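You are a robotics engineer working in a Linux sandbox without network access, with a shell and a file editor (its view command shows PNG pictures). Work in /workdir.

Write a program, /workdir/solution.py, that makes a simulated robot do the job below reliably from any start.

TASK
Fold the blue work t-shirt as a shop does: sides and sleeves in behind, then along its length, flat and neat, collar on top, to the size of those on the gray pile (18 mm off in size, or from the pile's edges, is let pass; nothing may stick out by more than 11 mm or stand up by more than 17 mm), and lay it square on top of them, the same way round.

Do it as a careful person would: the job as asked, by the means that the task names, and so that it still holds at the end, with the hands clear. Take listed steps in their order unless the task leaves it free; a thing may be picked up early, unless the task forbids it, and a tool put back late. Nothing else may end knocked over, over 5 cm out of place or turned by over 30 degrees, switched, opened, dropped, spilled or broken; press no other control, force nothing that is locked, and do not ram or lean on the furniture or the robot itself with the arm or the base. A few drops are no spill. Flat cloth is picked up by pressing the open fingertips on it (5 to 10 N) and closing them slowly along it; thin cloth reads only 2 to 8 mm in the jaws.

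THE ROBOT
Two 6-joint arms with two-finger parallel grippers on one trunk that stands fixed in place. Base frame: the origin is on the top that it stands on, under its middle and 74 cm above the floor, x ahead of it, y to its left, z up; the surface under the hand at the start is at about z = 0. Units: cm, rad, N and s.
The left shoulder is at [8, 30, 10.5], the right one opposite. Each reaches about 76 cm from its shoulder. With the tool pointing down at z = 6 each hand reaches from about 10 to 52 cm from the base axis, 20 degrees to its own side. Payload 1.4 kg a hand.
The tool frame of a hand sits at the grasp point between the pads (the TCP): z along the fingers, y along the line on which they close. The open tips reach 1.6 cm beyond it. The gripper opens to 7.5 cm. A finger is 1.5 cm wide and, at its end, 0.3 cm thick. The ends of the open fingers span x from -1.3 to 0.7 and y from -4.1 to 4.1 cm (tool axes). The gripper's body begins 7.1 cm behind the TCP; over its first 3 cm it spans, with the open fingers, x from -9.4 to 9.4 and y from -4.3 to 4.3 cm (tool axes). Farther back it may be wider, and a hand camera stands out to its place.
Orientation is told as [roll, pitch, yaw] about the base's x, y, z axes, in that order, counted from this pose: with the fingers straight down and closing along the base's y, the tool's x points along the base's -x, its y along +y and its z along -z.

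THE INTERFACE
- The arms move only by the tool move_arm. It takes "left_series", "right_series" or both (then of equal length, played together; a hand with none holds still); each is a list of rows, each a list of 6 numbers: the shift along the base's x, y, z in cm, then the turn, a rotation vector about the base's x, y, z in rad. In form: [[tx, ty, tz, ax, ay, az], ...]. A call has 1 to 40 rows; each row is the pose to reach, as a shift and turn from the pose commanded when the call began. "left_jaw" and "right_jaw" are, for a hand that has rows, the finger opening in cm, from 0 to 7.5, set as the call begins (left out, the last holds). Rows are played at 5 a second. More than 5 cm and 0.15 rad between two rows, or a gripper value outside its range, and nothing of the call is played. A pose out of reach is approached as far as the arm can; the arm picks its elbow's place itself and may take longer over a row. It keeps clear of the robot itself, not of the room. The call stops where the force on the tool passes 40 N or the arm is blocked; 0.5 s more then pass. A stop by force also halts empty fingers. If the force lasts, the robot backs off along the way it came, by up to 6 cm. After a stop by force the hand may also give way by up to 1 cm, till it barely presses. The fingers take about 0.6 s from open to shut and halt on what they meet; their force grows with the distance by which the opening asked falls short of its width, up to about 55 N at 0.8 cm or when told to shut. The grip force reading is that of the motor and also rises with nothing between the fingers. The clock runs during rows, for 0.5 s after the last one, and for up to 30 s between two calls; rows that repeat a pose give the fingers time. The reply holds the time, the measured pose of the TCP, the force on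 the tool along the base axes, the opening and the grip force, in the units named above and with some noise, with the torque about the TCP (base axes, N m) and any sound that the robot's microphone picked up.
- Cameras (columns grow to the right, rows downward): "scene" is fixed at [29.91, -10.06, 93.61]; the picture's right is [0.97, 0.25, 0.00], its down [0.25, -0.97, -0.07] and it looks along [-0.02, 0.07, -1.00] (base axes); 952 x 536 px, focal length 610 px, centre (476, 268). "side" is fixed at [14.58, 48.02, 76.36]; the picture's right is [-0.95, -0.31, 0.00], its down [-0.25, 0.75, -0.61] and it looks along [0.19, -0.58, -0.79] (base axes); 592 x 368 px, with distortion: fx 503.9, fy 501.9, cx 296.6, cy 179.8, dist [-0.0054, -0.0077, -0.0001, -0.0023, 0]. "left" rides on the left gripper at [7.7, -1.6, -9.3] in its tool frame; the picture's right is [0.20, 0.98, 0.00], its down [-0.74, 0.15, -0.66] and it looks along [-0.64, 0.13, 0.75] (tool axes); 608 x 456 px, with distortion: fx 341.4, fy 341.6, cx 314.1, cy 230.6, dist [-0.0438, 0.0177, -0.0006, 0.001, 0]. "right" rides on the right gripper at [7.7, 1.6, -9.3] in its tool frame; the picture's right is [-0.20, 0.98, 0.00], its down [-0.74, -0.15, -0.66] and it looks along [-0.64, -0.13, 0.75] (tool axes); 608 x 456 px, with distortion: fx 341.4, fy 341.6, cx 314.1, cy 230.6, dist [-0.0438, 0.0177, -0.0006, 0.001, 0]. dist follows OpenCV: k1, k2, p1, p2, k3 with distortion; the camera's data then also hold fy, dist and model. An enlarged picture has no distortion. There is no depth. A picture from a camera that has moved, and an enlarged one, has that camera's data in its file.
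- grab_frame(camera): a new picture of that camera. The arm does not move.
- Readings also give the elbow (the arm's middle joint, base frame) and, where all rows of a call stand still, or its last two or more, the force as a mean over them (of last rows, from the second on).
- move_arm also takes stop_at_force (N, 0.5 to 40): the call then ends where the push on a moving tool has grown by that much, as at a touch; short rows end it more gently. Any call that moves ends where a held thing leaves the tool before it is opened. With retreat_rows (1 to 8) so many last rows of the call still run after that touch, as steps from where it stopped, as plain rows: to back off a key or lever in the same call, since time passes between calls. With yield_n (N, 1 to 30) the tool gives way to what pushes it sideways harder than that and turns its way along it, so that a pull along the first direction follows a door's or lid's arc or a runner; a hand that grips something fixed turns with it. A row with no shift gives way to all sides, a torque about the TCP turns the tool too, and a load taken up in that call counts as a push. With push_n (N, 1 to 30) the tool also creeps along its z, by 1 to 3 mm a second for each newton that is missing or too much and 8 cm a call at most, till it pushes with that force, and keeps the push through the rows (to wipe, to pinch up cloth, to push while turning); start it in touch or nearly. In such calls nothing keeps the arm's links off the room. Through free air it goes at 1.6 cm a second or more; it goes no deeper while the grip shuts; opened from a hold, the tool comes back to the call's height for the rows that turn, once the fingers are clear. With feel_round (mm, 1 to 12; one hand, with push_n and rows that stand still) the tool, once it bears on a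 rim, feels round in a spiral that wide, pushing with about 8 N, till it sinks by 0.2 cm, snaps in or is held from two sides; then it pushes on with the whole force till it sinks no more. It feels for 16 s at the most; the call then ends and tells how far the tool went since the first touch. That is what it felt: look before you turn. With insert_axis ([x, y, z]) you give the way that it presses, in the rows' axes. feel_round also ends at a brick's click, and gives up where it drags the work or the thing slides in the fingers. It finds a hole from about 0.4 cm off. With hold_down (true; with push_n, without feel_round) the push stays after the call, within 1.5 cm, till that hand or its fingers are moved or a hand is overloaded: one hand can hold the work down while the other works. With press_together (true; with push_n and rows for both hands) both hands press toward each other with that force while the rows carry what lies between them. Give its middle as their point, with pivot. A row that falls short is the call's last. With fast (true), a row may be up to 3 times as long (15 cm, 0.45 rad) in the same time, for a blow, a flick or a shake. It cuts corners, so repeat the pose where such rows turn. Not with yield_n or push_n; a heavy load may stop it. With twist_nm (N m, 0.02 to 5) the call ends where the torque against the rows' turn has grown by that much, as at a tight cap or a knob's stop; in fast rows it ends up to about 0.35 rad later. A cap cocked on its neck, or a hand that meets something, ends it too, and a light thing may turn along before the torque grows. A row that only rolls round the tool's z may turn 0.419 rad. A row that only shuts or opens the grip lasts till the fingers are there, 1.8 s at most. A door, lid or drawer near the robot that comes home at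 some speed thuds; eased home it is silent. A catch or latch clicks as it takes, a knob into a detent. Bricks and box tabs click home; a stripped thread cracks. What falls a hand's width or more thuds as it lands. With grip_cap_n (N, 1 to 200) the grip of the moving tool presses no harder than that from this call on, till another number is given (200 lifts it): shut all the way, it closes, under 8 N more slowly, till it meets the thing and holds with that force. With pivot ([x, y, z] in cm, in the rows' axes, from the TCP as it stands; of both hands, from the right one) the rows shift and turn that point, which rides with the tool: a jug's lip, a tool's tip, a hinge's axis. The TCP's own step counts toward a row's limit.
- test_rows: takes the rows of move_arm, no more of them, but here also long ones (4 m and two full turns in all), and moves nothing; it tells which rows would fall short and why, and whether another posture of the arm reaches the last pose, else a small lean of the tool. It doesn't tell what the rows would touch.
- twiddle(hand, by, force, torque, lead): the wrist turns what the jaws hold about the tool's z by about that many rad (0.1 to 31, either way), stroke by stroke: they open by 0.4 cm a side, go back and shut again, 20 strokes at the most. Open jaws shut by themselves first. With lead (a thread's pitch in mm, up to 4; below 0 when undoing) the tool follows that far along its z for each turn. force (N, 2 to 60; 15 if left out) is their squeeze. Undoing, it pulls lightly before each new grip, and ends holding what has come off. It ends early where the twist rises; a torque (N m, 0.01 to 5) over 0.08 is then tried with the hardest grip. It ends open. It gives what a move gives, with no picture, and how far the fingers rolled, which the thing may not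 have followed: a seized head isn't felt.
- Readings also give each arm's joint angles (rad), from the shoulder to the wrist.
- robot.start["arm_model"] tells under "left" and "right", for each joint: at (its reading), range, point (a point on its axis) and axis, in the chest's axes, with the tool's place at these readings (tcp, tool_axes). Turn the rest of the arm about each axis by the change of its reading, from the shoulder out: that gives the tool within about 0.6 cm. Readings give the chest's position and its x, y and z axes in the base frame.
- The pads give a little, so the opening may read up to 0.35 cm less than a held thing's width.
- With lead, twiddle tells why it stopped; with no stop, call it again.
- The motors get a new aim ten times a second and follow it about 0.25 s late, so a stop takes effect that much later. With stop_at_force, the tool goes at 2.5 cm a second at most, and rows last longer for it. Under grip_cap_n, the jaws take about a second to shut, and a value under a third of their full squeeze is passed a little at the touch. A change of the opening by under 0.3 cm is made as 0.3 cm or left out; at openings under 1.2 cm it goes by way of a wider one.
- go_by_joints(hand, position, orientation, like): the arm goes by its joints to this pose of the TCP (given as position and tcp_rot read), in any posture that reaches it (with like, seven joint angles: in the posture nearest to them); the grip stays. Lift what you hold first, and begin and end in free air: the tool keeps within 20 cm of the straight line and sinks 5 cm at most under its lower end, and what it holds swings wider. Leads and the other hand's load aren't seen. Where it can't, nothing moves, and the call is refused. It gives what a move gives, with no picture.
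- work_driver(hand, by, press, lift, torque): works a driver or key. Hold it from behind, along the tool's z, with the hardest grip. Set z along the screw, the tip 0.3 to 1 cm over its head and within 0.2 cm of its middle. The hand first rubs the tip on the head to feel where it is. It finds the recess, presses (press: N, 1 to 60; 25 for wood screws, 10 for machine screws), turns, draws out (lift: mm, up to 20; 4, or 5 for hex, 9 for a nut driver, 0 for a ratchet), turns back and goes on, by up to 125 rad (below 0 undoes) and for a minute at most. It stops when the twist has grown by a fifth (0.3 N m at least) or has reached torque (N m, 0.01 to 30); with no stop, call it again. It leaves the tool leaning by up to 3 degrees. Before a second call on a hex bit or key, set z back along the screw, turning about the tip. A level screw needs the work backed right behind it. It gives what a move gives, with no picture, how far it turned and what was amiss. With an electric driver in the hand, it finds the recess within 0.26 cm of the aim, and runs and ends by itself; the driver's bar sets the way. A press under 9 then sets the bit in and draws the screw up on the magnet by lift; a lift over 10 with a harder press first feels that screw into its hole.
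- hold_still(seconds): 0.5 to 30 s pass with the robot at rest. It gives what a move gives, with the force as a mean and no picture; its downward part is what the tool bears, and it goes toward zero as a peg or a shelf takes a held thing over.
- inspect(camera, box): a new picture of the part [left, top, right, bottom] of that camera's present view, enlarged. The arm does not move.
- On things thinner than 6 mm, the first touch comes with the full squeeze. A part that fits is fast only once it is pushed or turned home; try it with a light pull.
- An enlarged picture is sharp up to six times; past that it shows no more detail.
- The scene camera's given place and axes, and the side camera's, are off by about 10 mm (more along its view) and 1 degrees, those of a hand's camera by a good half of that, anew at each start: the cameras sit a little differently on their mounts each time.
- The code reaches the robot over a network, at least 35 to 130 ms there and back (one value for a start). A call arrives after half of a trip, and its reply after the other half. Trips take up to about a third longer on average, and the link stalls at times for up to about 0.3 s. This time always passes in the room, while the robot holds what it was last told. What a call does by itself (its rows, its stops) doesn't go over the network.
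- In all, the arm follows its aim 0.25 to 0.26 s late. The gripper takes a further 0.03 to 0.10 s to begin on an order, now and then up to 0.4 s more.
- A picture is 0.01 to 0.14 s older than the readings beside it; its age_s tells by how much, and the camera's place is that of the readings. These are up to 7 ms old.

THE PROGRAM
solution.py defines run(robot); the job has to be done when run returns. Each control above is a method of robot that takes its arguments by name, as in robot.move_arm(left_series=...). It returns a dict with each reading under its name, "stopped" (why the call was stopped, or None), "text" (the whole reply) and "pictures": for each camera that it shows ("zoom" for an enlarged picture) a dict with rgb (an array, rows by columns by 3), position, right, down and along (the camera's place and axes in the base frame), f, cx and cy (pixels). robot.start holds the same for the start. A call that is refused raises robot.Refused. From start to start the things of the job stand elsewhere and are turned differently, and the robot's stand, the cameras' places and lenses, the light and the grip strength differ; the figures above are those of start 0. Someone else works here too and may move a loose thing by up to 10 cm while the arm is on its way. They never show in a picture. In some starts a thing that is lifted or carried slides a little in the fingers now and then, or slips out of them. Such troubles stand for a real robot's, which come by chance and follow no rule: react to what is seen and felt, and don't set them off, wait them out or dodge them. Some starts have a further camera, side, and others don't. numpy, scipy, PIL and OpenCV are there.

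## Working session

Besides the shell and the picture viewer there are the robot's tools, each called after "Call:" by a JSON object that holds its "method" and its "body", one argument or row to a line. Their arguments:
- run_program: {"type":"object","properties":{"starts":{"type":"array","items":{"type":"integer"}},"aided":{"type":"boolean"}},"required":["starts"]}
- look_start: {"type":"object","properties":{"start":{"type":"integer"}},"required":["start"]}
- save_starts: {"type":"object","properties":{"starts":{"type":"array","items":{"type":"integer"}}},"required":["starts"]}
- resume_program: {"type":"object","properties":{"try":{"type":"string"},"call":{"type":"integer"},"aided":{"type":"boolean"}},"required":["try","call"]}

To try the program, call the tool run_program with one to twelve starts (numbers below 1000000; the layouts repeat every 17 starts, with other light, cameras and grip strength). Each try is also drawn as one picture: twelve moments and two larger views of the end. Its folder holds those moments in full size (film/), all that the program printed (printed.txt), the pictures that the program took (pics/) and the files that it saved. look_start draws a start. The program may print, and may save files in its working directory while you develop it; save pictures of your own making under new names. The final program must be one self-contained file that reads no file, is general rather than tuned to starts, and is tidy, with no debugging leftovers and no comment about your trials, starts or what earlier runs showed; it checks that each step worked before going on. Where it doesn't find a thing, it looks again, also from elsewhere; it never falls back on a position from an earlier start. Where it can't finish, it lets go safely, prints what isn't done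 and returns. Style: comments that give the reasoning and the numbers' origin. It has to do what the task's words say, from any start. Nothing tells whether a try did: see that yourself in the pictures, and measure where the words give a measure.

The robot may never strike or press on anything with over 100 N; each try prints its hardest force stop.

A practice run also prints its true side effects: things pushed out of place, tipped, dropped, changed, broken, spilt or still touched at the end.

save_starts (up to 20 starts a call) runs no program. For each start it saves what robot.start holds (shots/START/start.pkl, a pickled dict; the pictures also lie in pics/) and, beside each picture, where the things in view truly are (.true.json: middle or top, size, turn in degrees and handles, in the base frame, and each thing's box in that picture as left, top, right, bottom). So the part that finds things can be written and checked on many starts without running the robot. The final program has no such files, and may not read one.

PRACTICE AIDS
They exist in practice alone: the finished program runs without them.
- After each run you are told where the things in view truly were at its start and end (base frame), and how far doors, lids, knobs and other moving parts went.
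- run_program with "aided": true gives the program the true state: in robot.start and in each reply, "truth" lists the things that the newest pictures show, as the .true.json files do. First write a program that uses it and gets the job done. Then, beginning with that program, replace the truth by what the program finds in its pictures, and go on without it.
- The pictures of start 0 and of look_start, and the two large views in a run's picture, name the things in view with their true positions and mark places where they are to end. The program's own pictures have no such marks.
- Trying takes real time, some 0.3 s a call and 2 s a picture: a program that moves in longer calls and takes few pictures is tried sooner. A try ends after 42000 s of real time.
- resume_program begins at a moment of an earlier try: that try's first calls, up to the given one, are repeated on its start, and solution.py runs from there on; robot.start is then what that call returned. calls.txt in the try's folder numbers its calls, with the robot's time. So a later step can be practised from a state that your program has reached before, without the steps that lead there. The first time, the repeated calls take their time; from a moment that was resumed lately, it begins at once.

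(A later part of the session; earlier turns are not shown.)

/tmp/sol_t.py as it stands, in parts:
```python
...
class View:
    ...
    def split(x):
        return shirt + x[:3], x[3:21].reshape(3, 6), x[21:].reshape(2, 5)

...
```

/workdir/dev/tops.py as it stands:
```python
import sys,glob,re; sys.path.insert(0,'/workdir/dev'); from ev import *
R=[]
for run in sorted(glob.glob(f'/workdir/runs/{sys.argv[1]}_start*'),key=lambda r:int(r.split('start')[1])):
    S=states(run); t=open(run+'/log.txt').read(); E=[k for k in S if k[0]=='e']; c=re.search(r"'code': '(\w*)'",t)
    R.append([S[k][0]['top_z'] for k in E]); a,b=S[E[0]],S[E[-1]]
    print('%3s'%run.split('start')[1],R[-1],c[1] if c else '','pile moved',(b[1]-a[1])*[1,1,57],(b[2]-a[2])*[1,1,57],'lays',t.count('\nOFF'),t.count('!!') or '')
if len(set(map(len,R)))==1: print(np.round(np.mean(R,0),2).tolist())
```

Call:
{"method": "run_program", "body": {
  "starts": [0,1,2,3,4,5,6,8,10,12,13,14],
  "aided": true
}}

```text
start 0: the program ran to its end; ended at 323 s after 153 calls; force stops 0; side effects: none; picture: runs/035_start0/film.png
truly, at the start (base frame, cm): blue work t-shirt middle [35.4, -9.2, 0.2], its own corners (two of the hem, then the upper outer ends) [[45.9, 20.8, 0.2], [10.8, 10.8, 0.3], [12.5, -28.9, 0.3], [65.3, -13.8, 0.3]], the middle of its top edge [41.6, -30.7, 0.2], 100% lying open; folded gray t-shirt middle [43.9, 37.5, 3.1], turned 80.0 degrees; folded gray t-shirt middle [43.0, 37.9, 1.0], turned 78.0 degrees; white wash tub middle [7.0, -56.0, 3.5], turned 90.0 degrees
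truly, at the end (base frame, cm): blue work t-shirt middle [45.1, 36.6, 5.2], its own corners (two of the hem, then the upper outer ends) [[30.8, 31.3, 4.8], [34.0, 47.1, 4.7], [37.6, 36.0, 4.8], [41.6, 40.1, 4.6]], the middle of its top edge [33.8, 37.9, 4.9], 29% lying open; white wash tub middle [7.0, -56.0, 3.5], turned 90.0 degrees; folded gray t-shirt middle [44.7, 36.5, 3.1], turned 81.0 degrees; folded gray t-shirt middle [43.9, 37.7, 1.0], turned 81.0 degrees
Done: the folded shirt lies on the pile.

start 1: the program ran to its end; ended at 337 s after 160 calls; force stops 0; side effects: none; picture: runs/035_start1/film.png
truly, at the start (base frame, cm): blue work t-shirt middle [33.9, -8.8, 0.2], its own corners (two of the hem, then the upper outer ends) [[42.9, 21.7, 0.2], [8.3, 10.0, 0.3], [11.9, -29.5, 0.3], [63.9, -12.0, 0.3]], the middle of its top edge [41.0, -30.0, 0.2], 100% lying open; folded gray t-shirt middle [43.7, 41.5, 3.1], turned 109.0 degrees; folded gray t-shirt middle [42.8, 40.2, 1.0], turned 106.0 degrees; white wash tub middle [7.0, -56.0, 3.5], turned 90.0 degrees
truly, at the end (base frame, cm): blue work t-shirt middle [45.3, 43.1, 5.2], its own corners (two of the hem, then the upper outer ends) [[36.7, 31.0, 6.2], [28.4, 44.9, 3.8], [43.4, 39.0, 5.2], [40.6, 46.0, 4.7]], the middle of its top edge [34.9, 38.9, 5.3], 29% lying open; white wash tub middle [7.0, -56.0, 3.5], turned 90.0 degrees; folded gray t-shirt middle [44.4, 41.8, 3.1], turned 116.0 degrees; folded gray t-shirt middle [43.4, 41.3, 1.0], turned 115.0 degrees
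Done: the folded shirt lies on the pile.

start 2: the program ran to its end; ended at 303 s after 149 calls; force stops 0; side effects: none; picture: runs/035_start2/film.png
truly, at the start (base frame, cm): blue work t-shirt middle [38.2, -10.4, 0.2], its own corners (two of the hem, then the upper outer ends) [[52.4, 18.0, 0.2], [16.4, 12.6, 0.3], [13.0, -27.0, 0.3], [67.2, -18.9, 0.3]], the middle of its top edge [41.5, -32.5, 0.2], 100% lying open; folded gray t-shirt middle [48.3, 37.5, 3.1], turned 97.0 degrees; folded gray t-shirt middle [47.1, 36.5, 1.0], turned 94.0 degrees; white wash tub middle [7.0, -56.0, 3.5], turned 90.0 degrees
truly, at the end (base frame, cm): blue work t-shirt middle [49.1, 36.5, 5.3], its own corners (two of the hem, then the upper outer ends) [[36.7, 29.3, 5.2], [35.6, 40.2, 5.1], [42.6, 33.8, 4.9], [44.7, 40.0, 5.0]], the middle of its top edge [38.5, 32.9, 4.9], 27% lying open; white wash tub middle [7.0, -56.0, 3.5], turned 90.0 degrees; folded gray t-shirt middle [48.7, 35.9, 3.1], turned 100.0 degrees; folded gray t-shirt middle [47.4, 35.3, 1.0], turned 99.0 degrees
Done: the folded shirt lies on the pile.

start 3: the program ran to its end; ended at 305 s after 145 calls; force stops 0; side effects: none; picture: runs/035_start3/film.png
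truly, at the start (base frame, cm): blue work t-shirt middle [34.2, -31.6, 0.2], its own corners (two of the hem, then the upper outer ends) [[46.8, -2.5, 0.2], [11.1, -9.9, 0.3], [9.9, -49.6, 0.3], [63.6, -38.4, 0.3]], the middle of its top edge [38.7, -53.5, 0.2], 100% lying open; folded gray t-shirt middle [42.9, 24.5, 3.1], turned 76.0 degrees; folded gray t-shirt middle [42.0, 24.6, 1.0], turned 73.0 degrees
truly, at the end (base frame, cm): blue work t-shirt middle [44.3, 22.7, 5.2], its own corners (two of the hem, then the upper outer ends) [[30.7, 21.5, 5.8], [33.0, 31.3, 5.1], [39.2, 22.1, 5.7], [39.5, 24.8, 4.6]], the middle of its top edge [34.4, 27.3, 4.8], 28% lying open; white wash tub middle [7.0, -76.0, 3.5], turned 90.0 degrees
Done: the folded shirt lies on the pile.

start 4: the program ran to its end; ended at 328 s after 160 calls; force stops 0; side effects: none; picture: runs/035_start4/film.png
truly, at the start (base frame, cm): blue work t-shirt middle [36.7, -12.1, 0.2], its own corners (two of the hem, then the upper outer ends) [[48.0, 17.6, 0.2], [12.6, 8.6, 0.3], [13.3, -31.1, 0.3], [66.4, -17.6, 0.3]], the middle of its top edge [42.3, -33.8, 0.2], 100% lying open; folded gray t-shirt middle [45.8, 37.7, 3.1], turned 83.0 degrees; folded gray t-shirt middle [44.9, 38.1, 1.0], turned 80.0 degrees; white wash tub middle [7.0, -56.0, 3.5], turned 90.0 degrees
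truly, at the end (base frame, cm): blue work t-shirt middle [46.7, 36.1, 5.2], its own corners (two of the hem, then the upper outer ends) [[32.5, 30.6, 4.8], [34.6, 45.4, 4.5], [41.1, 32.3, 5.6], [45.2, 42.4, 5.0]], the middle of its top edge [35.7, 39.6, 4.8], 28% lying open; white wash tub middle [7.0, -56.0, 3.5], turned 90.0 degrees; folded gray t-shirt middle [46.1, 35.9, 3.1], turned 80.0 degrees; folded gray t-shirt middle [45.5, 37.1, 1.0], turned 81.0 degrees
Done: the folded shirt lies on the pile.

start 5: the program ran to its end; ended at 303 s after 149 calls; force stops 0; side effects: none; picture: runs/035_start5/film.png
truly, at the start (base frame, cm): blue work t-shirt middle [35.9, -9.4, 0.2], its own corners (two of the hem, then the upper outer ends) [[46.1, 20.7, 0.2], [11.1, 10.5, 0.3], [13.0, -29.2, 0.2], [65.7, -13.9, 0.3]], the middle of its top edge [42.1, -30.9, 0.2], 100% lying open; folded gray t-shirt middle [41.1, 38.7, 3.1], turned 102.0 degrees; folded gray t-shirt middle [40.0, 37.4, 1.0], turned 99.0 degrees; white wash tub middle [7.0, -56.0, 3.5], turned 90.0 degrees
truly, at the end (base frame, cm): blue work t-shirt middle [43.9, 38.7, 5.2], its own corners (two of the hem, then the upper outer ends) [[33.4, 28.8, 4.7], [29.7, 41.5, 4.9], [39.4, 32.8, 5.5], [37.7, 41.5, 5.3]], the middle of its top edge [33.4, 34.6, 4.9], 28% lying open; white wash tub middle [7.0, -56.0, 3.5], turned 90.0 degrees; folded gray t-shirt middle [42.5, 37.5, 3.1], turned 108.0 degrees; folded gray t-shirt middle [41.3, 37.0, 1.0], turned 109.0 degrees
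Done: the folded shirt lies on the pile.

start 6: the program ran to its end; ended at 282 s after 148 calls; force stops 0; side effects: none; picture: runs/035_start6/film.png
truly, at the start (base frame, cm): blue work t-shirt middle [36.0, -31.0, 0.2], its own corners (two of the hem, then the upper outer ends) [[50.5, -2.8, 0.2], [14.4, -7.8, 0.3], [10.6, -47.3, 0.3], [64.9, -39.8, 0.3]], the middle of its top edge [39.1, -53.2, 0.2], 100% lying open; folded gray t-shirt middle [37.7, 22.2, 3.1], turned 69.0 degrees; folded gray t-shirt middle [36.7, 21.9, 1.0], turned 66.0 degrees
truly, at the end (base frame, cm): blue work t-shirt middle [40.6, 21.1, 5.3], its own corners (two of the hem, then the upper outer ends) [[26.4, 18.5, 6.1], [31.8, 30.1, 5.2], [31.3, 22.6, 4.8], [38.3, 27.0, 5.4]], the middle of its top edge [29.9, 25.0, 4.7], 26% lying open; white wash tub middle [7.0, -76.0, 3.5], turned 90.0 degrees; folded gray t-shirt middle [39.4, 20.9, 3.1], turned 74.0 degrees; folded gray t-shirt middle [38.4, 21.6, 1.0], turned 72.0 degrees
Done: the folded shirt lies on the pile.

start 8: the program ran to its end; ended at 345 s after 161 calls; force stops 1, the hardest at 40 N; side effects: none; picture: runs/035_start8/film.png
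truly, at the start (base frame, cm): blue work t-shirt middle [36.9, -7.3, 0.2], its own corners (two of the hem, then the upper outer ends) [[50.5, 21.4, 0.2], [14.5, 15.2, 0.3], [11.9, -24.4, 0.3], [66.0, -15.2, 0.3]], the middle of its top edge [40.6, -29.4, 0.2], 100% lying open; folded gray t-shirt middle [44.6, 41.4, 3.1], turned 118.0 degrees; folded gray t-shirt middle [44.0, 40.6, 1.0], turned 116.0 degrees; white wash tub middle [7.0, -56.0, 3.5], turned 90.0 degrees
truly, at the end (base frame, cm): blue work t-shirt middle [44.4, 40.3, 5.2], its own corners (two of the hem, then the upper outer ends) [[37.9, 26.6, 4.7], [31.4, 38.4, 4.8], [40.0, 35.0, 5.2], [38.4, 42.1, 5.1]], the middle of its top edge [34.3, 34.5, 4.9], 29% lying open; white wash tub middle [7.0, -56.0, 3.5], turned 90.0 degrees; folded gray t-shirt middle [45.1, 40.0, 3.1], turned 120.0 degrees; folded gray t-shirt middle [43.6, 38.8, 1.0], turned 121.0 degrees
Done: the folded shirt lies on the pile.

start 10: the program ran to its end; ended at 313 s after 153 calls; force stops 0; side effects: none; picture: runs/035_start10/film.png
truly, at the start (base frame, cm): blue work t-shirt middle [37.6, -11.6, 0.2], its own corners (two of the hem, then the upper outer ends) [[50.2, 17.5, 0.2], [14.5, 10.2, 0.3], [13.3, -29.5, 0.3], [67.0, -18.5, 0.3]], the middle of its top edge [42.1, -33.5, 0.2], 100% lying open; folded gray t-shirt middle [36.2, 38.5, 3.1], turned 68.0 degrees; folded gray t-shirt middle [35.1, 38.1, 1.0], turned 65.0 degrees
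truly, at the end (base frame, cm): blue work t-shirt middle [37.7, 37.7, 5.1], its own corners (two of the hem, then the upper outer ends) [[23.7, 36.5, 2.4], [28.5, 48.3, 4.5], [30.1, 37.7, 5.0], [36.7, 45.1, 5.1]], the middle of its top edge [26.8, 40.6, 4.6], 27% lying open; white wash tub middle [7.0, -61.0, 3.5], turned 90.0 degrees; folded gray t-shirt middle [38.8, 37.2, 3.1], turned 73.0 degrees; folded gray t-shirt middle [37.6, 38.3, 1.0], turned 73.0 degrees
Done: the folded shirt lies on the pile.

start 12: the program ran to its end; ended at 298 s after 149 calls; force stops 0; side effects: none; picture: runs/035_start12/film.png
truly, at the start (base frame, cm): blue work t-shirt middle [39.0, -6.6, 0.2], its own corners (two of the hem, then the upper outer ends) [[53.0, 21.9, 0.2], [17.0, 16.2, 0.3], [13.9, -23.4, 0.3], [68.1, -14.9, 0.3]], the middle of its top edge [42.5, -28.7, 0.2], 100% lying open; folded gray t-shirt middle [41.9, 39.7, 3.1], turned 105.0 degrees; folded gray t-shirt middle [40.8, 38.4, 1.0], turned 102.0 degrees; white wash tub middle [7.0, -56.0, 3.5], turned 90.0 degrees
truly, at the end (base frame, cm): blue work t-shirt middle [42.4, 38.2, 5.3], its own corners (two of the hem, then the upper outer ends) [[30.7, 32.6, 5.4], [29.7, 39.8, 4.8], [37.3, 33.1, 6.2], [38.1, 42.7, 5.2]], the middle of its top edge [31.3, 35.5, 4.9], 26% lying open; white wash tub middle [7.0, -56.0, 3.5], turned 90.0 degrees; folded gray t-shirt middle [42.0, 37.4, 3.1], turned 102.0 degrees; folded gray t-shirt middle [40.8, 36.3, 1.0], turned 100.0 degrees
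Done: the folded shirt lies on the pile.

start 13: the program ran to its end; ended at 319 s after 156 calls; force stops 0; side effects: none; picture: runs/035_start13/film.png
truly, at the start (base frame, cm): blue work t-shirt middle [38.6, -6.2, 0.2], its own corners (two of the hem, then the upper outer ends) [[53.8, 21.6, 0.2], [17.6, 17.6, 0.3], [12.7, -21.9, 0.3], [67.3, -15.7, 0.3]], the middle of its top edge [41.1, -28.5, 0.2], 100% lying open; folded gray t-shirt middle [45.8, 36.9, 3.1], turned 83.0 degrees; folded gray t-shirt middle [44.9, 37.2, 1.0], turned 80.0 degrees; white wash tub middle [7.0, -56.0, 3.5], turned 90.0 degrees
truly, at the end (base frame, cm): blue work t-shirt middle [47.3, 36.7, 5.2], its own corners (two of the hem, then the upper outer ends) [[33.9, 30.0, 4.9], [35.1, 46.6, 5.4], [42.1, 33.9, 5.6], [42.8, 40.1, 5.2]], the middle of its top edge [35.9, 37.9, 4.9], 29% lying open; white wash tub middle [7.0, -56.0, 3.5], turned 90.0 degrees; folded gray t-shirt middle [47.0, 36.2, 3.1], turned 86.0 degrees; folded gray t-shirt middle [46.2, 36.8, 1.0], turned 85.0 degrees
Done: the folded shirt lies on the pile.

start 14: the program ran to its end; ended at 321 s after 156 calls; force stops 0; side effects: none; picture: runs/035_start14/film.png
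truly, at the start (base frame, cm): blue work t-shirt middle [34.1, -9.9, 0.2], its own corners (two of the hem, then the upper outer ends) [[43.1, 20.6, 0.2], [8.5, 8.9, 0.3], [12.1, -30.6, 0.3], [64.1, -13.1, 0.3]], the middle of its top edge [41.2, -31.1, 0.2], 100% lying open; folded gray t-shirt middle [46.9, 41.0, 3.1], turned 76.0 degrees; folded gray t-shirt middle [46.0, 41.2, 1.0], turned 74.0 degrees; white wash tub middle [7.0, -56.0, 3.5], turned 90.0 degrees
truly, at the end (base frame, cm): blue work t-shirt middle [48.6, 40.3, 5.2], its own corners (two of the hem, then the upper outer ends) [[34.6, 37.2, 4.8], [37.2, 50.3, 4.8], [43.7, 36.5, 5.9], [45.3, 46.2, 5.0]], the middle of its top edge [37.2, 41.3, 4.9], 27% lying open; white wash tub middle [7.0, -56.0, 3.5], turned 90.0 degrees; folded gray t-shirt middle [47.6, 39.3, 3.1], turned 79.0 degrees; folded gray t-shirt middle [46.7, 40.5, 1.0], turned 80.0 degrees
Done: the folded shirt lies on the pile.
```

```bash
cd /workdir; timeout 120 python3 dev/tops.py 035; timeout 200 python3 dev/shape.py 035 e01,e02,e03,e04,e05,e06,e07 e07; grep -h '!!' runs/035_*/log.txt | cut -c1-200 | head -20
```

```text
  0 [8.0, 8.0, 7.6, 7.6, 7.2, 7.3, 7.5, 7.5] 00 pile moved [ 0.0  0.1 -1.0] [ 0.0  0.2 -1.0] lays 2 
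  1 [8.2, 8.2, 7.5, 7.5, 7.4, 7.4, 7.4, 7.4] 10 pile moved [ 0.0  0.0  0.0] [ 0.0  0.0  0.0] lays 2 
  2 [8.1, 8.1, 7.8, 7.6, 7.6, 7.6, 7.6, 7.6] 01 pile moved [ 0.0  0.0  0.0] [ 0.0  0.0  0.0] lays 1 
  3 [8.1, 8.1, 7.7, 7.6, 7.4, 7.5, 7.3, 7.3] 00 pile moved [ 0.1  0.0  0.0] [ 0.0  0.0  0.0] lays 2 
  4 [8.6, 8.6, 7.5, 7.1, 7.0, 7.0, 6.9, 6.9] 10 pile moved [ 0.1  0.3 -2.0] [ 0.1  0.4 -2.0] lays 2 
  5 [7.6, 7.6, 7.5, 7.6, 7.1, 7.1, 7.1, 7.1] 01 pile moved [ 0.0  0.0  0.0] [ 0.0  0.0  0.0] lays 1 
  6 [8.5, 8.5, 7.5, 7.5, 7.4, 7.4, 7.1, 7.1] 00 pile moved [ 0.2 -0.7  3.0] [ 0.2 -0.8  2.0] lays 1 
  8 [7.5, 7.5, 7.2, 7.1, 7.1, 7.0, 7.0, 7.0] 10 pile moved [ 0.0  0.0  0.0] [ 0.0  0.0  0.0] lays 2 1
 10 [7.8, 7.8, 7.6, 7.5, 7.1, 7.1, 7.0, 7.0] 01 pile moved [ 0.0  0.1  0.0] [ 0.0  0.0 -1.0] lays 2 
 12 [7.9, 7.9, 7.8, 7.8, 7.7, 7.7, 7.7, 7.7] 00 pile moved [ 0.0  0.0  1.0] [-0.1 -0.1  0.0] lays 1 
 13 [7.8, 7.8, 7.4, 7.3, 7.3, 7.3, 7.3, 7.3] 10 pile moved [ 0.0  0.0 -1.0] [ 0.0  0.0 -1.0] lays 1 
 14 [7.7, 7.7, 7.4, 7.1, 7.0, 7.0, 7.0, 7.0] 01 pile moved [ 0.0  0.0  0.0] [ 0.0  0.0  0.0] lays 1 
[7.98, 7.98, 7.54, 7.44, 7.28, 7.28, 7.24, 7.24]
w8 w3 w-3 w-8 | L W | stick back right front left | top
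gray [ 19.1  20.1  20.6  20.9  23.6  20.9   1.0   1.0   0.8   0.6]
e01 [ 18.4  19.7  21.4  22.5  24.3  22.7   1.1   1.3   1.4   1.3   8.0] sd [ 0.7  0.8  0.8  0.3]
e02 [ 18.4  19.7  20.7  21.1  24.4  21.5   1.2   1.1   1.4   1.0   8.0] sd [ 0.7  0.9  0.9  0.3]
e03 [ 18.5  19.8  21.1  21.5  24.5  21.8   1.2   1.1   1.4   1.1   7.5] sd [ 0.7  0.9  0.8  0.2]
e04 [ 18.6  19.8  21.1  21.5  24.6  21.9   1.2   1.1   1.4   1.1   7.4] sd [ 0.6  0.9  0.9  0.2]
e05 [ 18.6  19.9  21.2  21.6  24.6  22.0   1.2   1.2   1.4   1.1   7.3] sd [ 0.6  1.0  0.8  0.2]
e06 [ 18.6  19.9  21.0  21.3  24.6  21.7   1.2   1.1   1.3   1.0   7.3] sd [ 0.6  0.9  0.9  0.2]
   0 [ 18.9  20.3  22.1  23.2  24.5  23.5   1.2   1.3   1.6   1.5   7.5] 00
   1 [ 19.0  20.6  21.2  21.0  25.7  21.4   1.6   0.9   1.2   0.8   7.4] 10
   2 [ 18.2  19.3  20.7  22.1  24.3  22.2   1.0   1.2   1.3   1.3   7.6] 01
   3 [ 19.4  20.9  21.5  20.9  24.8  21.6   1.2   1.0   1.1   0.9   7.3] 00
   4 [ 18.4  20.3  21.9  22.7  24.6  23.1   1.2   1.8   1.2   0.8   6.9] 10
   5 [ 18.8  20.3  21.4  22.2  24.8  22.3   1.2   1.1   1.3   1.3   7.1] 01
   6 [ 18.0  19.1  20.7  20.5  23.7  20.8   1.0   0.9   1.4   1.0   7.1] 00
   8 [ 19.4  20.6  22.1  23.1  24.2  23.2   1.1   1.3   1.5   1.1   7.0] 10
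  10 [ 18.2  19.5  21.2  22.4  25.0  22.5   1.4   0.7   2.1   1.6   7.0] 01
  12 [ 17.4  18.4  19.4  20.3  24.4  20.4   1.2   0.9   1.4   1.2   7.7] 00
  13 [ 19.4  20.1  21.6  22.3  24.4  22.4   1.0   1.1   0.9   1.0   7.3] 10
  14 [ 18.4  19.0  20.7  20.8  24.1  21.8   1.0   1.6   1.2   0.9   7.0] 01
e07 [ 18.6  19.9  21.2  21.8  24.6  22.1   1.2   1.2   1.4   1.1   7.2] sd [ 0.6  1.0  0.9  0.3]
  f0 [ 0.6  0.7  0.8  1.1  0.4  0.9  0.1  0.2 -0.2 -0.2 -0.2]
  f1 [-0.0 -0.1  0.1  0.7  0.2  0.6 -0.0  0.1  0.1  0.1 -0.2]
     !! TEXT ['stopped in row 11 (left hand): the force on the tool passed its limit at 40 N (the readings are from after the stop); the commanded pose is now the measured one']
```

```bash
cd /workdir; timeout 200 python3 dev/fx.py 035; for n in 0 1 2 3 4 5 6 8 10 12 13 14; do echo "== $n"; grep -E 'BACK|OFF|JUDGE' runs/035_start$n/log.txt | tr '\n' ';' | cut -c1-520; echo; done
```

```text
          wsh wfold   ysh yfold necky neckx foldx  hemx hemdx  hemw  hemy   slw   slx  top0   top  btop  bslw  judge
  0      23.2  17.6   0.2  -0.6  -0.2 -11.0  11.4 -12.6   0.9  16.1   0.8   4.7  -5.3   8.0   7.5   2.5  10.1 [-0.1  1.1  0.2  1.1] 00 
  1      21.4  19.2   0.9   0.6   1.2  -9.9  11.2 -12.4  -1.3  15.9   1.5   7.5  -2.0   8.2   7.4   2.9   6.4 [ 0.7 -0.1  0.8 -0.0] 10 
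  2      21.8  17.4   0.2  -0.1  -1.1 -10.7  11.2 -12.6   1.0  10.9   1.3   5.6  -4.8   8.1   7.6   2.7   8.8 [-0.1  0.3 -0.1  0.5] 01 
  3      19.9  18.4  -0.1   0.7   1.6  -9.8  12.1 -11.9  -0.9   9.9   0.1   2.7  -3.9   8.1   7.3   2.6   6.8 [-0.1  0.1  0.5  0.3] 00 
  4      22.3  18.0  -0.6   0.2   1.9 -11.0  10.9 -12.8  -0.5  14.8  -0.0  10.6  -3.3   8.6   6.9   2.6   8.2 [-0.1  1.1  0.4  0.2] 10 
  5      21.4  17.8   0.9   0.8   0.0  -9.6  12.6 -11.2   0.4  13.2   1.1   8.7  -3.9   7.6   7.1   2.3   9.7 [-1.0  0.2  1.4  0.6] 01 
  6      19.6  15.7   1.0  -0.6   1.3 -10.2  12.4 -10.7   1.9  12.7   0.4   6.2  -5.4   8.5   7.1   2.5  10.1 [-1.0  0.3  1.0 -0.7] 00 
  8      22.8  18.2  -0.4   0.7   0.4 -12.1  10.7 -12.9   0.4  13.5  -1.6   6.9  -5.9   7.5   7.0   2.8   7.2 [ 0.7  1.7 -0.6  0.1] 10 1
 10      21.1  16.6   1.1  -1.3  -0.3 -12.4   9.9 -13.6   1.2  12.5   1.2   9.0  -6.4   7.8   7.0   2.5  14.2 [-0.7  0.9  0.4  0.1] 01 
 12      19.6  17.2   0.4   0.1   0.3 -10.9  11.4 -11.8   0.5   7.3   1.2   9.2  -4.2   7.9   7.7   3.2   8.0 [-0.2 -1.0  0.2 -0.1] 00 
 13      22.9  18.4   0.3   0.6   0.6 -11.1  11.1 -12.6  -0.2  16.5   1.0   6.2  -4.6   7.8   7.3   2.8   8.0 [-0.1  0.6 -0.1  0.3] 10 
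 14      22.1  17.7   0.6   1.3  -0.0 -10.7  11.8 -12.4   0.1  13.3   2.0   9.7  -3.6   7.7   7.0   2.6   9.7 [-0.3  0.2  0.4 -0.1] 01 
mean     21.5  17.7   0.4   0.2   0.5 -10.8  11.4 -12.3   0.3  13.1   0.8   7.3  -4.4   8.0   7.2   2.7   8.9
sd        1.2   0.9   0.5   0.7   0.8   0.8   0.7   0.7   0.9   2.6   0.9   2.2   1.2   0.3   0.3   0.2   2.0
f0        1.7   1.3  -0.3   0.6   0.3  -0.5  -0.8  -0.9  -1.0   3.7  -0.4   2.1   0.8  -0.1  -0.2   0.1  -1.3
f1        1.0   0.1   0.3   0.3  -1.1  -0.3  -0.5  -0.7   0.1   1.0   0.8   2.6   0.0  -0.3  -0.2  -0.2   1.9
== 0
BACK 1 [ 2.55 24.99] -6;BACK 1 [ 2.2  14.15] -3;OFF h01 [-0.07  0.83];OFF h02 [ 0.09 -0.04];JUDGE [-0.08  1.11  0.19  1.13];BACK -1 [  1.27 -23.47] 2;BACK -1 [  1.09 -12.57] 0;BACK -1 [ 0.66 -0.81] 0;BACKOK True;

== 1
BACK 1 [ 1.55 29.41] 23;BACK 1 [ 1.5  17.41] -15;OFF h01 [-0.54  1.74];OFF h02 [0.17 0.18];JUDGE [ 0.65 -0.05  0.77 -0.02];BACK -1 [-12.12 -26.94] -21;BACK -1 [ -4.18 -16.14] -47;BACK -1 [0.56 0.41] 7;BACKOK True;

== 2
BACK 1 [ 6.46 23.91] 10;BACK 1 [ 4.02 11.7 ] -31;OFF h01 [-0.33 -0.46];JUDGE [-0.06  0.29 -0.06  0.46];BACK -1 [ -8.84 -22.33] -10;BACK -1 [ -3.88 -13.16] -45;BACK -1 [ 0.15 -1.54] 3;BACKOK True;

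== 3
BACK 1 [ 2.81 11.82] -11;OFF h01 [0.41 1.24];OFF h02 [-0.29 -0.44];JUDGE [-0.07  0.13  0.49  0.35];BACK -1 [ 0.53 -9.86] 7;BACK -1 [ 0.75 -1.43] -4;BACKOK True;

== 4
BACK 1 [ 2.9  24.61] -3;BACK 1 [ 2.56 12.14] -6;OFF h01 [-0.91 -0.02];OFF h02 [-0.18 -0.63];JUDGE [-0.09  1.07  0.37  0.25];BACK -1 [ -0.63 -24.57] 3;BACK -1 [ -0.31 -14.29] -9;BACK -1 [ 0.38 -1.98] 0;BACKOK True;

== 5
BACK 1 [ 0.17 25.38] 15;BACK 1 [ 1.14 14.57] -4;OFF h01 [ 0.78 -0.16];JUDGE [-0.97  0.17  1.36  0.58];BACK -1 [ -5.03 -23.15] -12;BACK -1 [ -0.77 -13.4 ] -26;BACK -1 [ 1.17 -0.97] 6;BACKOK True;

== 6
BACK 1 [-0.87  7.37] -18;OFF h01 [0.71 0.21];JUDGE [-1.02  0.3   0.98 -0.74];BACK -1 [ 3.09 -6.71] 19;BACK -1 [1.78 0.28] 2;BACKOK True;

== 8
BACK 1 [ 3.67 27.37] 31;BACK 1 [ 4.41 13.26] -25;OFF h01 [ 0.61 -1.46];OFF h02 [ 0.35 -0.49];JUDGE [ 0.69  1.73 -0.59  0.07];BACK -1 [-16.76 -21.3 ] -33;BACK -1 [ -6.7  -13.29] -65;BACK -1 [-0.66 -0.53] 5;BACKOK True;

== 10
BACK 1 [-2.31 24.52] -21;BACK 1 [-3.12 11.59] 27;OFF h01 [ 0.82 -1.64];OFF h02 [ 0.5  -0.04];JUDGE [-0.73  0.87  0.36  0.11];BACK -1 [ 11.51 -21.27] 25;BACK -1 [  6.07 -11.28] 37;BACK -1 [1.38 0.12] 3;BACKOK True;

== 12
BACK 1 [ 0.23 25.78] 18;BACK 1 [ 2.   12.81] -9;OFF h01 [0.09 0.14];JUDGE [-0.2  -1.01  0.16 -0.09];BACK -1 [ -8.03 -24.78] -22;BACK -1 [ -3.69 -14.68] -31;BACK -1 [-0.5  -1.91] -3;BACKOK True;

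== 13
BACK 1 [ 3.67 24.45] -3;BACK 1 [ 2.8  14.17] -10;OFF h01 [-0.14  0.04];JUDGE [-0.05  0.6  -0.08  0.27];BACK -1 [ -1.66 -24.21] 4;BACK -1 [ -0.08 -13.13] -15;BACK -1 [ 1.19 -0.3 ] 3;BACKOK True;

== 14
BACK 1 [ 4.94 27.87] -10;BACK 1 [ 3.37 14.81] -8;OFF h01 [0.12 0.4 ];JUDGE [-0.34  0.17  0.43 -0.15];BACK -1 [  0.37 -27.97] 9;BACK -1 [  0.82 -14.94] -8;BACK -1 [ 0.75 -0.43] 5;BACKOK True;
```

```bash
cd /workdir; cat dev/crop2.py | head -40; cat dev/shape.py | head -60; timeout 100 python3 dev/crop2.py /tmp/m.png 4 035:0,1,2,3,4,5,6,8,10,12,13,14:e07; grep -B6 -A8 'TEXT' runs/035_start8/log.txt | cut -c1-200
```

```text
# crop2.py out cols RUN:n,n:tag,tag  - rectified in the true pile's frame, with its box
exec(open('/workdir/dev/off.py').read())
sys.path.insert(0,'/workdir/dev'); from ev import states
def crop(run,tag,cam='scene',h=15,s=14):
    v=view2(run,tag,cam); S=states('/workdir/runs/'+run)
    if v is None: return np.zeros((2*h*s,2*h*s,3),np.uint8)
    k=max([t for t in S if t[0]==tag[0] and t<=tag] or [list(S)[-1]]); t,up,lo=S[k]; g=np.arange(-h,h,1/s); X,Y=np.meshgrid(-g,-g,indexing='ij'); P=to_base(up,np.stack([X,Y],-1))
    q=pix(v,P.reshape(-1,2),5.5).reshape(len(g),len(g),2).astype(np.float32); im=cv2.remap((255*(v.rgb[...,::-1]/255.)**.6).astype(np.uint8),q[...,0],q[...,1],cv2.INTER_CUBIC)
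    cv2.rectangle(im,(int((h-10.75)*s),int((h-12.2)*s)),(int((h+10.75)*s),int((h+12.2)*s)),(0,255,0),1)
    cv2.putText(im,f'{run} {tag} {t["top_z"]}',(3,14),0,.5,(0,0,255),1); return im
if __name__=='__main__':
    sheet([crop(f'{r}_start{n}',*t.split('_')) for a in sys.argv[3:] for r,ns,ts in [a.split(':')] for n in ns.split(',') for t in ts.split(',')],int(sys.argv[2]),min(420,1800//int(sys.argv[2])),sys.argv[1])
# shape.py RUN tag,tag : half widths along the length, trimmed-box stick-out, top, per stage (true pile frame)
exec(open('/workdir/dev/off.py').read())
sys.path.insert(0,'/workdir/dev'); from ev import states
np.set_printoptions(precision=1,sign=' ',floatmode='fixed')
def raster(P,s=20):
    m=np.zeros((36*s,36*s),np.uint8); cv2.fillPoly(m,[np.round((P[:,::-1]+18)*s).astype(np.int32)],1); return np.argwhere(m)/s-18
def measures(P):
    Q=raster(P); w=[np.ptp(Q[abs(Q[:,0]-x)<.5,1]) for x in (8,3,-3,-8)]
    q=np.percentile(Q,[2,98],axis=0); so=np.r_[q[0]-Q.min(0),Q.max(0)-q[1]]
    return np.r_[w,np.ptp(Q,axis=0),so]
if __name__=='__main__':
    print('w8 w3 w-3 w-8 | L W | stick back right front left | top'); print('gray',measures(FOLDED))
    runs=sorted(glob.glob(f'/workdir/runs/{sys.argv[1]}_start*'),key=lambda r:int(r.split('start')[1])); show=sys.argv[3].split(',') if len(sys.argv)>3 else []
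    for tag in sys.argv[2].split(','):
        R=[];C=[]
        for run in runs:
            S=states(run); v=view2(run,tag,'scene')
            if tag not in S or v is None: continue
            t,up,lo=S[tag]; P=as_polygon(to_own(up,folded_outline(v,up))); R.append(np.r_[measures(P),t['top_z']]); c=re.search(r"'code': '(\w*)'",open(run+'/log.txt').read()); C.append(c[1] if c else '')
            if tag in show: print('%4s'%run.split('start')[1],R[-1],C[-1])
        R=np.array(R); print(tag,R.mean(0),'sd',R.std(0)[[0,3,5,10]])
        if len(set(C))>1 and tag in show:
            X=np.array([[int(k) for k in c] for c in C],float); B=np.linalg.lstsq(np.c_[X,np.ones(len(X))],R,rcond=None)[0]
            for i in range(X.shape[1]): print('  f%d'%i,B[i])
BACK 1 [ 4.41 13.26] -25
[61] q travel<push_pile<fetch_pile n=13 t=116.3 real=1337 
     left [49.85 39.92  2.11] [63. -3. -8.] err [-0.04  0.09  0.11] F [-9.0, -3.1, -1.8] w 7.46
     right [ 28.94 -48.06  11.89] [10.  0. -0.] err [-0.06 -0.06 -0.11] F [-1.0, -0.1, -1.9] w 7.5
[62] q carry<push_pile<fetch_pile n=17 t=119.0 real=1342 
     left [44.   30.78  2.19] [ 74.  -3. -10.] err [ 3.6   3.92 -3.81] F [-1.8, 0.1, -0.7] w 7.46
     !! TEXT ['stopped in row 11 (left hand): the force on the tool passed its limit at 40 N (the readings are from after the stop); the commanded pose is now the measured one']
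[63] q carry<push_pile<fetch_pile n=9 t=121.4 real=1347 
     left [40.47 26.82  5.62] [ 81.   0. -14.] err [ 0.07 -0.04 -0.38] F [3.9, 1.3, -0.2] w 7.46
[64] q travel<locate_pile<g n=12 t=124.6 real=1349 
     left [17.26 56.73 14.06] [60. -0.  0.] err [ 0.26 -0.27  0.06] F [0.9, 2.9, 1.5] w 0.0
     right [ 27.07 -54.91  14.12] [-20.  -2.   2.] err [0.07 0.09 0.12] F [0.2, 0.4, -1.1] w 7.5
  TRUTH q03 65 {"centre": [37.6, -16.7, 0.7], "corners": [[64.1, -24.2, 1.2], [61.0, -3.6, 0.3], [15.1, -11.3, 1.7], [18.9, -28.8, 0.8]], "top_z": 2.5, "own_corners": [[64.0, -18.3, 0.2], [62.2, -10.0
  PILE q03 [41.7, 21.5, 1.0] 7.0
pile [41.99 14.79 -4.57]
```

View /tmp/m.png

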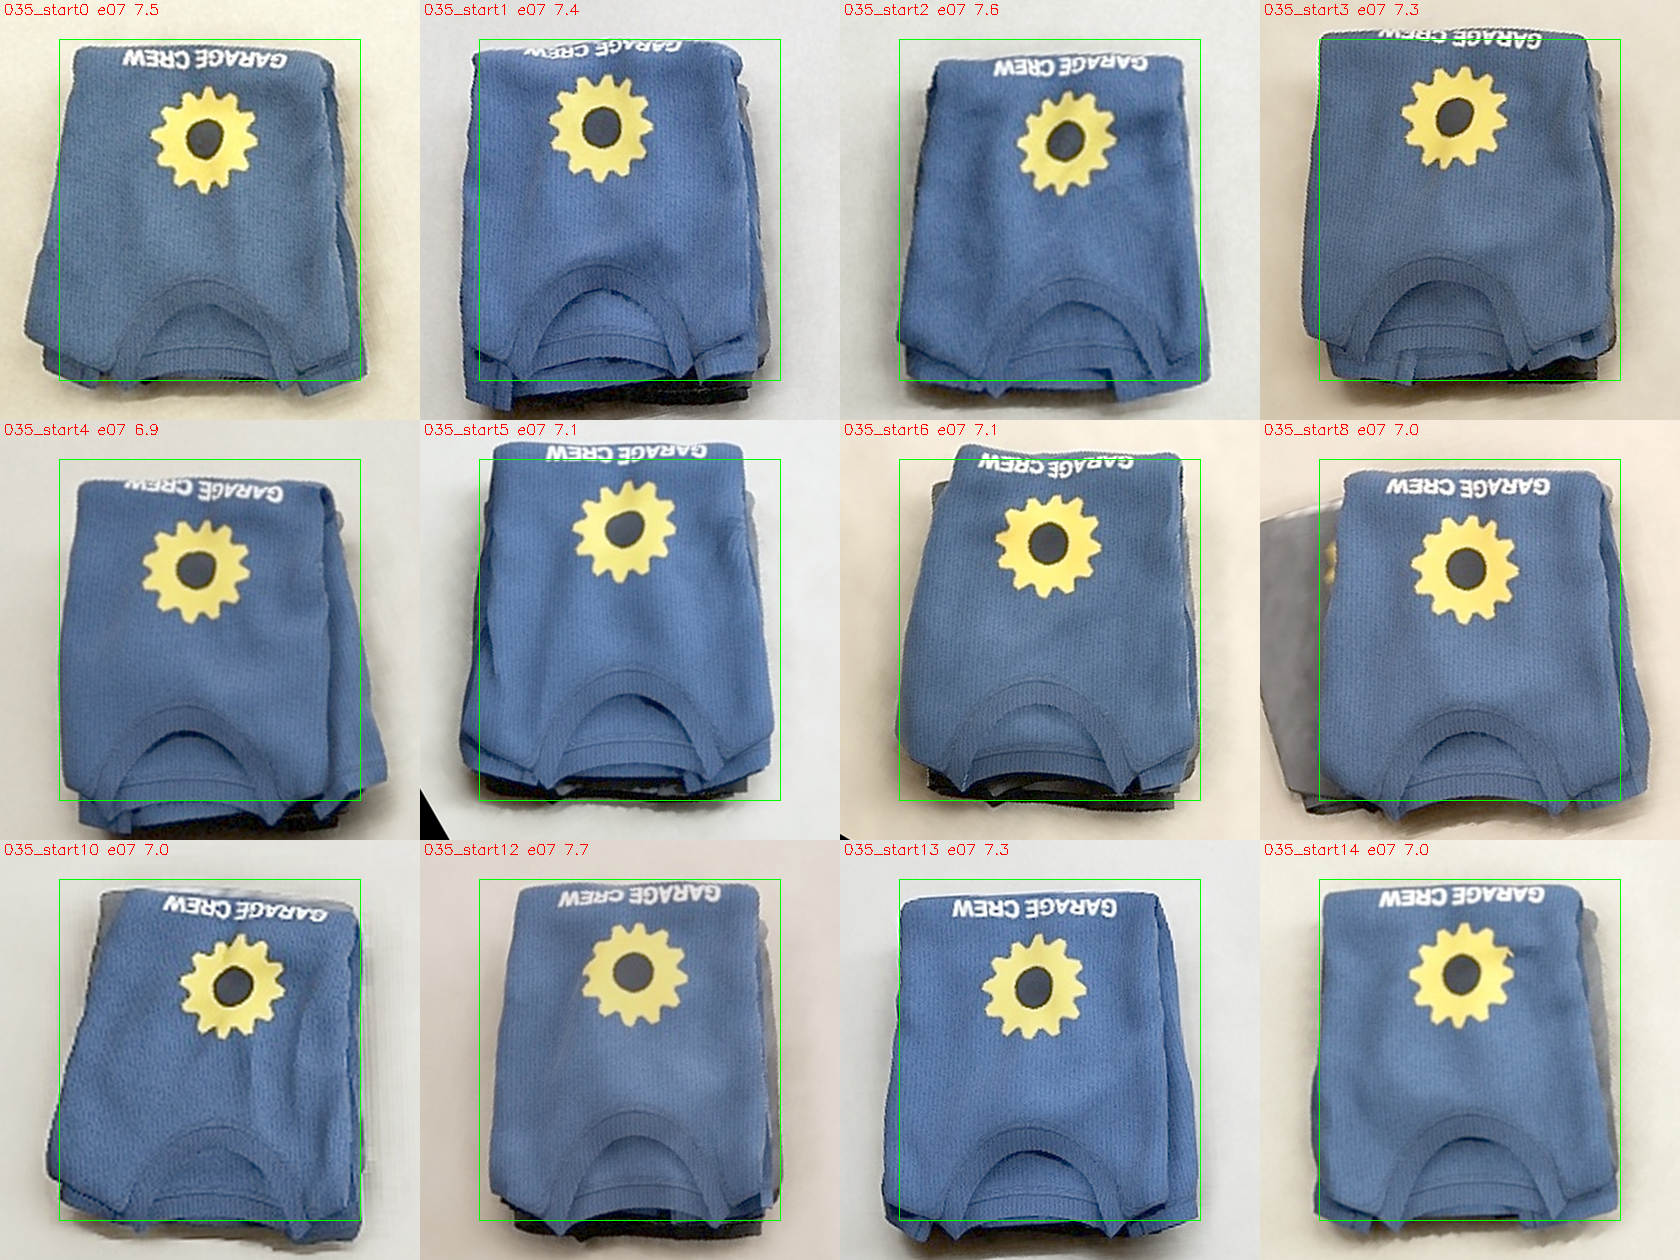

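```bash
cd /workdir; grep -E -A3 '^\[[0-9]+\] (q|f) |PILE|BACK|^pile' runs/035_start8/log.txt | grep -v -E 'TRUTH|right \[|^--' | cut -c1-190 | head -90; ls runs/035_start8 | tr '\n' ' '
```

```text
  PILE s01 [44.6, 41.4, 3.1] 28.0
  PILE s01 [44.0, 40.6, 1.0] 26.0
[3] s travel<survey<run n=12 t=5.7 real=6 
     left [29.52  6.81 13.17] [-15.  -1.   1.] err [0.01 0.12 0.17] F [-2.7, 3.8, -2.4] w 0.0
pile [44.6  40.85 28.34]
[55] q travel<observe<fetch_pile n=6 t=99.4 real=1317 
     left [24.02 52.09 13.92] [30. -0.  0.] err [ 0.02  0.09 -0.08] F [1.4, 2.3, 1.2] w 0.0
BACK 1 [ 3.67 27.37] 31
[57] q travel<push_pile<fetch_pile n=18 t=104.0 real=1322 
     left [40.67 54.64  2.35] [118.  -0. -13.] err [ 0.01 -0.05  0.35] F [-4.9, -3.9, -0.2] w 7.48
[58] q carry<push_pile<fetch_pile n=21 t=108.8 real=1330 
     left [54.51 35.33  5.44] [53. -4.  4.] err [ 0.07 -0.17 -0.56] F [-2.4, -1.1, -1.7] w 7.48
[59] q travel<locate_pile<g n=13 t=112.2 real=1332 
     left [17.22 56.91 14.09] [60. -0.  1.] err [ 0.22 -0.09  0.09] F [1.4, 1.1, -0.2] w 0.0
  PILE q02 [45.7, 32.3, 1.0] -10.0
  PILE q02 [44.7, 26.9, 3.1] -31.0
pile [ 44.6   26.72 -28.47]
BACK 1 [ 4.41 13.26] -25
[61] q travel<push_pile<fetch_pile n=13 t=116.3 real=1337 
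     left [49.85 39.92  2.11] [63. -3. -8.] err [-0.04  0.09  0.11] F [-9.0, -3.1, -1.8] w 7.46
[62] q carry<push_pile<fetch_pile n=17 t=119.0 real=1342 
     left [44.   30.78  2.19] [ 74.  -3. -10.] err [ 3.6   3.92 -3.81] F [-1.8, 0.1, -0.7] w 7.46
     !! TEXT ['stopped in row 11 (left hand): the force on the tool passed its limit at 40 N (the readings are from after the stop); the commanded pose is now the measured one']
[63] q carry<push_pile<fetch_pile n=9 t=121.4 real=1347 
     left [40.47 26.82  5.62] [ 81.   0. -14.] err [ 0.07 -0.04 -0.38] F [3.9, 1.3, -0.2] w 7.46
[64] q travel<locate_pile<g n=12 t=124.6 real=1349 
     left [17.26 56.73 14.06] [60. -0.  0.] err [ 0.26 -0.27  0.06] F [0.9, 2.9, 1.5] w 0.0
  PILE q03 [41.7, 21.5, 1.0] 7.0
pile [41.99 14.79 -4.57]
[66] q travel<slide_pile<fetch_pile n=13 t=128.6 real=1354 
     left [41.86 15.33  8.44] [-4. -0.  0.] err [ 0.18 -0.18  0.34] F [4.9, -1.9, 2.3] w 7.5
[67] q go<press<slide n=3 t=129.8 real=1356 
     left [41.95 15.3   4.  ] [-5. -0.  0.] err [ 0.27 -0.21  0.6 ] F [3.9, -1.1, 1.3] w 7.5
[68] q go<press<slide n=1 t=130.7 real=1357 
     left [42.03 15.29  3.62] [-5. -0.  1.] err [ 0.35 -0.23  1.  ] F [3.5, -1.5, 8.3] w 7.5
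[69] q slide<slide_pile<fetch_pile n=3 t=131.9 real=1360 
     left [40.31 14.33  3.66] [-3. -0.  4.] err [1.86 0.25 1.32] F [4.4, 1.2, 7.2] w 7.5
[70] q slide<slide_pile<fetch_pile n=4 t=133.4 real=1364 
     left [38.57 14.43  7.89] [-3.  0. -0.] err [ 0.12  0.34 -0.21] F [-1.1, 0.8, -2.4] w 7.5
[71] q travel<locate_pile<g n=13 t=136.7 real=1367 
     left [17.16 56.74 14.03] [60.  0.  1.] err [ 0.16 -0.26  0.03] F [-0.9, -4.0, -3.0] w 0.0
  PILE q04 [39.7, 20.8, 1.0] 7.0
pile [39.96 14.15 -4.77]
[73] g travel<observe<approach n=6 t=139.3 real=1371 
     left [24.   52.01 13.93] [30. -0.  0.] err [-0.    0.01 -0.07] F [1.6, 1.9, 1.4] w 0.0
  PILE g01 [40.2, 13.9, 3.1] -8.0
letters [-0.81  0.45  3.02] [ 38.97 -17.29   8.1 ]
[75] g travel<approach<lift_strip n=21 t=144.5 real=1377 
     left [ 37.78 -12.76   4.05] [-79.   1.  36.] err [ 0.22 -0.1   0.45] F [1.2, -1.7, 1.7] w 7.43
BACK -1 [-16.76 -21.3 ] -33
[150] f travel<push_pile<put_back n=24 t=313.4 real=4094 
     left [36.7   0.24  2.21] [-96.   1. -12.] err [-0.02 -0.08  0.21] F [-2.1, 1.8, -0.4] w 7.5
[151] f carry<push_pile<put_back n=17 t=317.4 real=4121 
     left [35.16 17.17  5.62] [-123.   -1.  -14.] err [-0.08 -0.03 -0.38] F [-0.2, 0.5, -0.6] w 7.5
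[152] f travel<put_back<g n=32 t=324.6 real=4125 
     left [17.05 56.92 13.98] [59.  0.  1.] err [ 0.05 -0.08 -0.02] F [-1.8, -4.9, -3.1] w 0.0
  PILE f01 [44.6, 29.6, 1.0] -15.0
  PILE f01 [44.5, 25.5, 3.1] -40.0
BACK -1 [ -6.7  -13.29] -65
[154] f travel<push_pile<put_back n=34 t=332.4 real=4131 
     left [39.43 12.76  2.16] [-126.    1.  -14.] err [ 0.22 -0.05  0.16] F [-0.4, -0.1, 0.4] w 7.5
[155] f carry<push_pile<put_back n=23 t=337.6 real=4166 
     left [56.32 32.46  5.93] [-53.   4.   8.] err [ 0.44 -0.08 -0.07] F [6.5, 0.0, 1.6] w 7.5
[156] f travel<put_back<g n=21 t=342.6 real=4169 
     left [16.97 57.09 14.03] [60.  0.  0.] err [-0.03  0.09  0.03] F [-1.9, -4.6, -2.2] w 0.0
  PILE f02 [45.1, 40.0, 3.1] 30.0
  PILE f02 [43.6, 38.8, 1.0] 31.0
BACK -1 [-0.66 -0.53] 5
BACKOK True
[158] f go<set_jaws<run n=1 t=343.8 real=4171 
     left [16.99 57.11 14.06] [60.  0.  0.] err [-0.01  0.11  0.06] F [0.0, 0.3, 0.7] w 4.96
[159] f travel<run<run n=1 t=344.7 real=4171 
a01_scene.jpg a01_scene.json a02_scene.jpg a02_scene.json a03_scene.jpg a03_scene.json b01_scene.jpg b01_scene.json b02_scene.jpg b02_scene.json b03_scene.jpg b03_scene.json c01_scene.jpg c01_scene.json c02_scene.jpg c02_scene.json c03_scene.jpg c03_scene.json c04_scene.jpg c04_scene.json c05_scene.jpg c05_scene.json calls.txt e01_scene.jpg e01_scene.json e01_side.jpg e01_side.json e02_scene.jpg e02_scene.json e03_scene.jpg e03_scene.json e04_scene.jpg e04_scene.json e05_scene.jpg e05_scene.json e06_scene.jpg e06_scene.json e07_scene.jpg e07_scene.json e08_scene.jpg e08_scene.json e08_side.jpg e08_side.json f01_scene.jpg f01_scene.json f02_scene.jpg f02_scene.json film film.png g01_scene.jpg g01_scene.json g02_scene.jpg g02_scene.json g03_scene.jpg g03_scene.json h01_scene.jpg h01_scene.json h02_scene.jpg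 h02_scene.json log.txt pics printed.txt q01_scene.jpg q01_scene.json q02_scene.jpg q02_scene.json q03_scene.jpg q03_scene.json q04_scene.jpg q04_scene.json s01_scene.jpg s01_scene.json s02_left.jpg s02_left.json s02_right.jpg s02_right.json s02_scene.jpg s02_scene.json s03_left.jpg s03_left.json s03_right.jpg s03_right.json s03_scene.jpg s03_scene.json solution.py z01_scene.jpg z01_scene.json z01_side.jpg z01_side.json 
```

```bash
cd /workdir; python3 - <<'E'
import cv2,numpy as np,glob
r='runs/035_start8/'
fs=[f for f in sorted(glob.glob(r+'*_scene.jpg')) if f.split('/')[-1][0] in 'qfz']
print(fs)
ims=[cv2.resize(cv2.imread(f)[0:330,330:800],None,fx=1.2,fy=1.2) for f in fs]
for im,f in zip(ims,fs): cv2.putText(im,f.split('/')[-1],(3,14),0,.5,(0,0,255),1)
while len(ims)%3: ims.append(0*ims[0])
cv2.imwrite('/tmp/m.png',np.vstack([np.hstack(ims[i:i+3]) for i in range(0,len(ims),3)]))
E
```

```text
['runs/035_start8/f01_scene.jpg', 'runs/035_start8/f02_scene.jpg', 'runs/035_start8/q01_scene.jpg', 'runs/035_start8/q02_scene.jpg', 'runs/035_start8/q03_scene.jpg', 'runs/035_start8/q04_scene.jpg', 'runs/035_start8/z01_scene.jpg']
```

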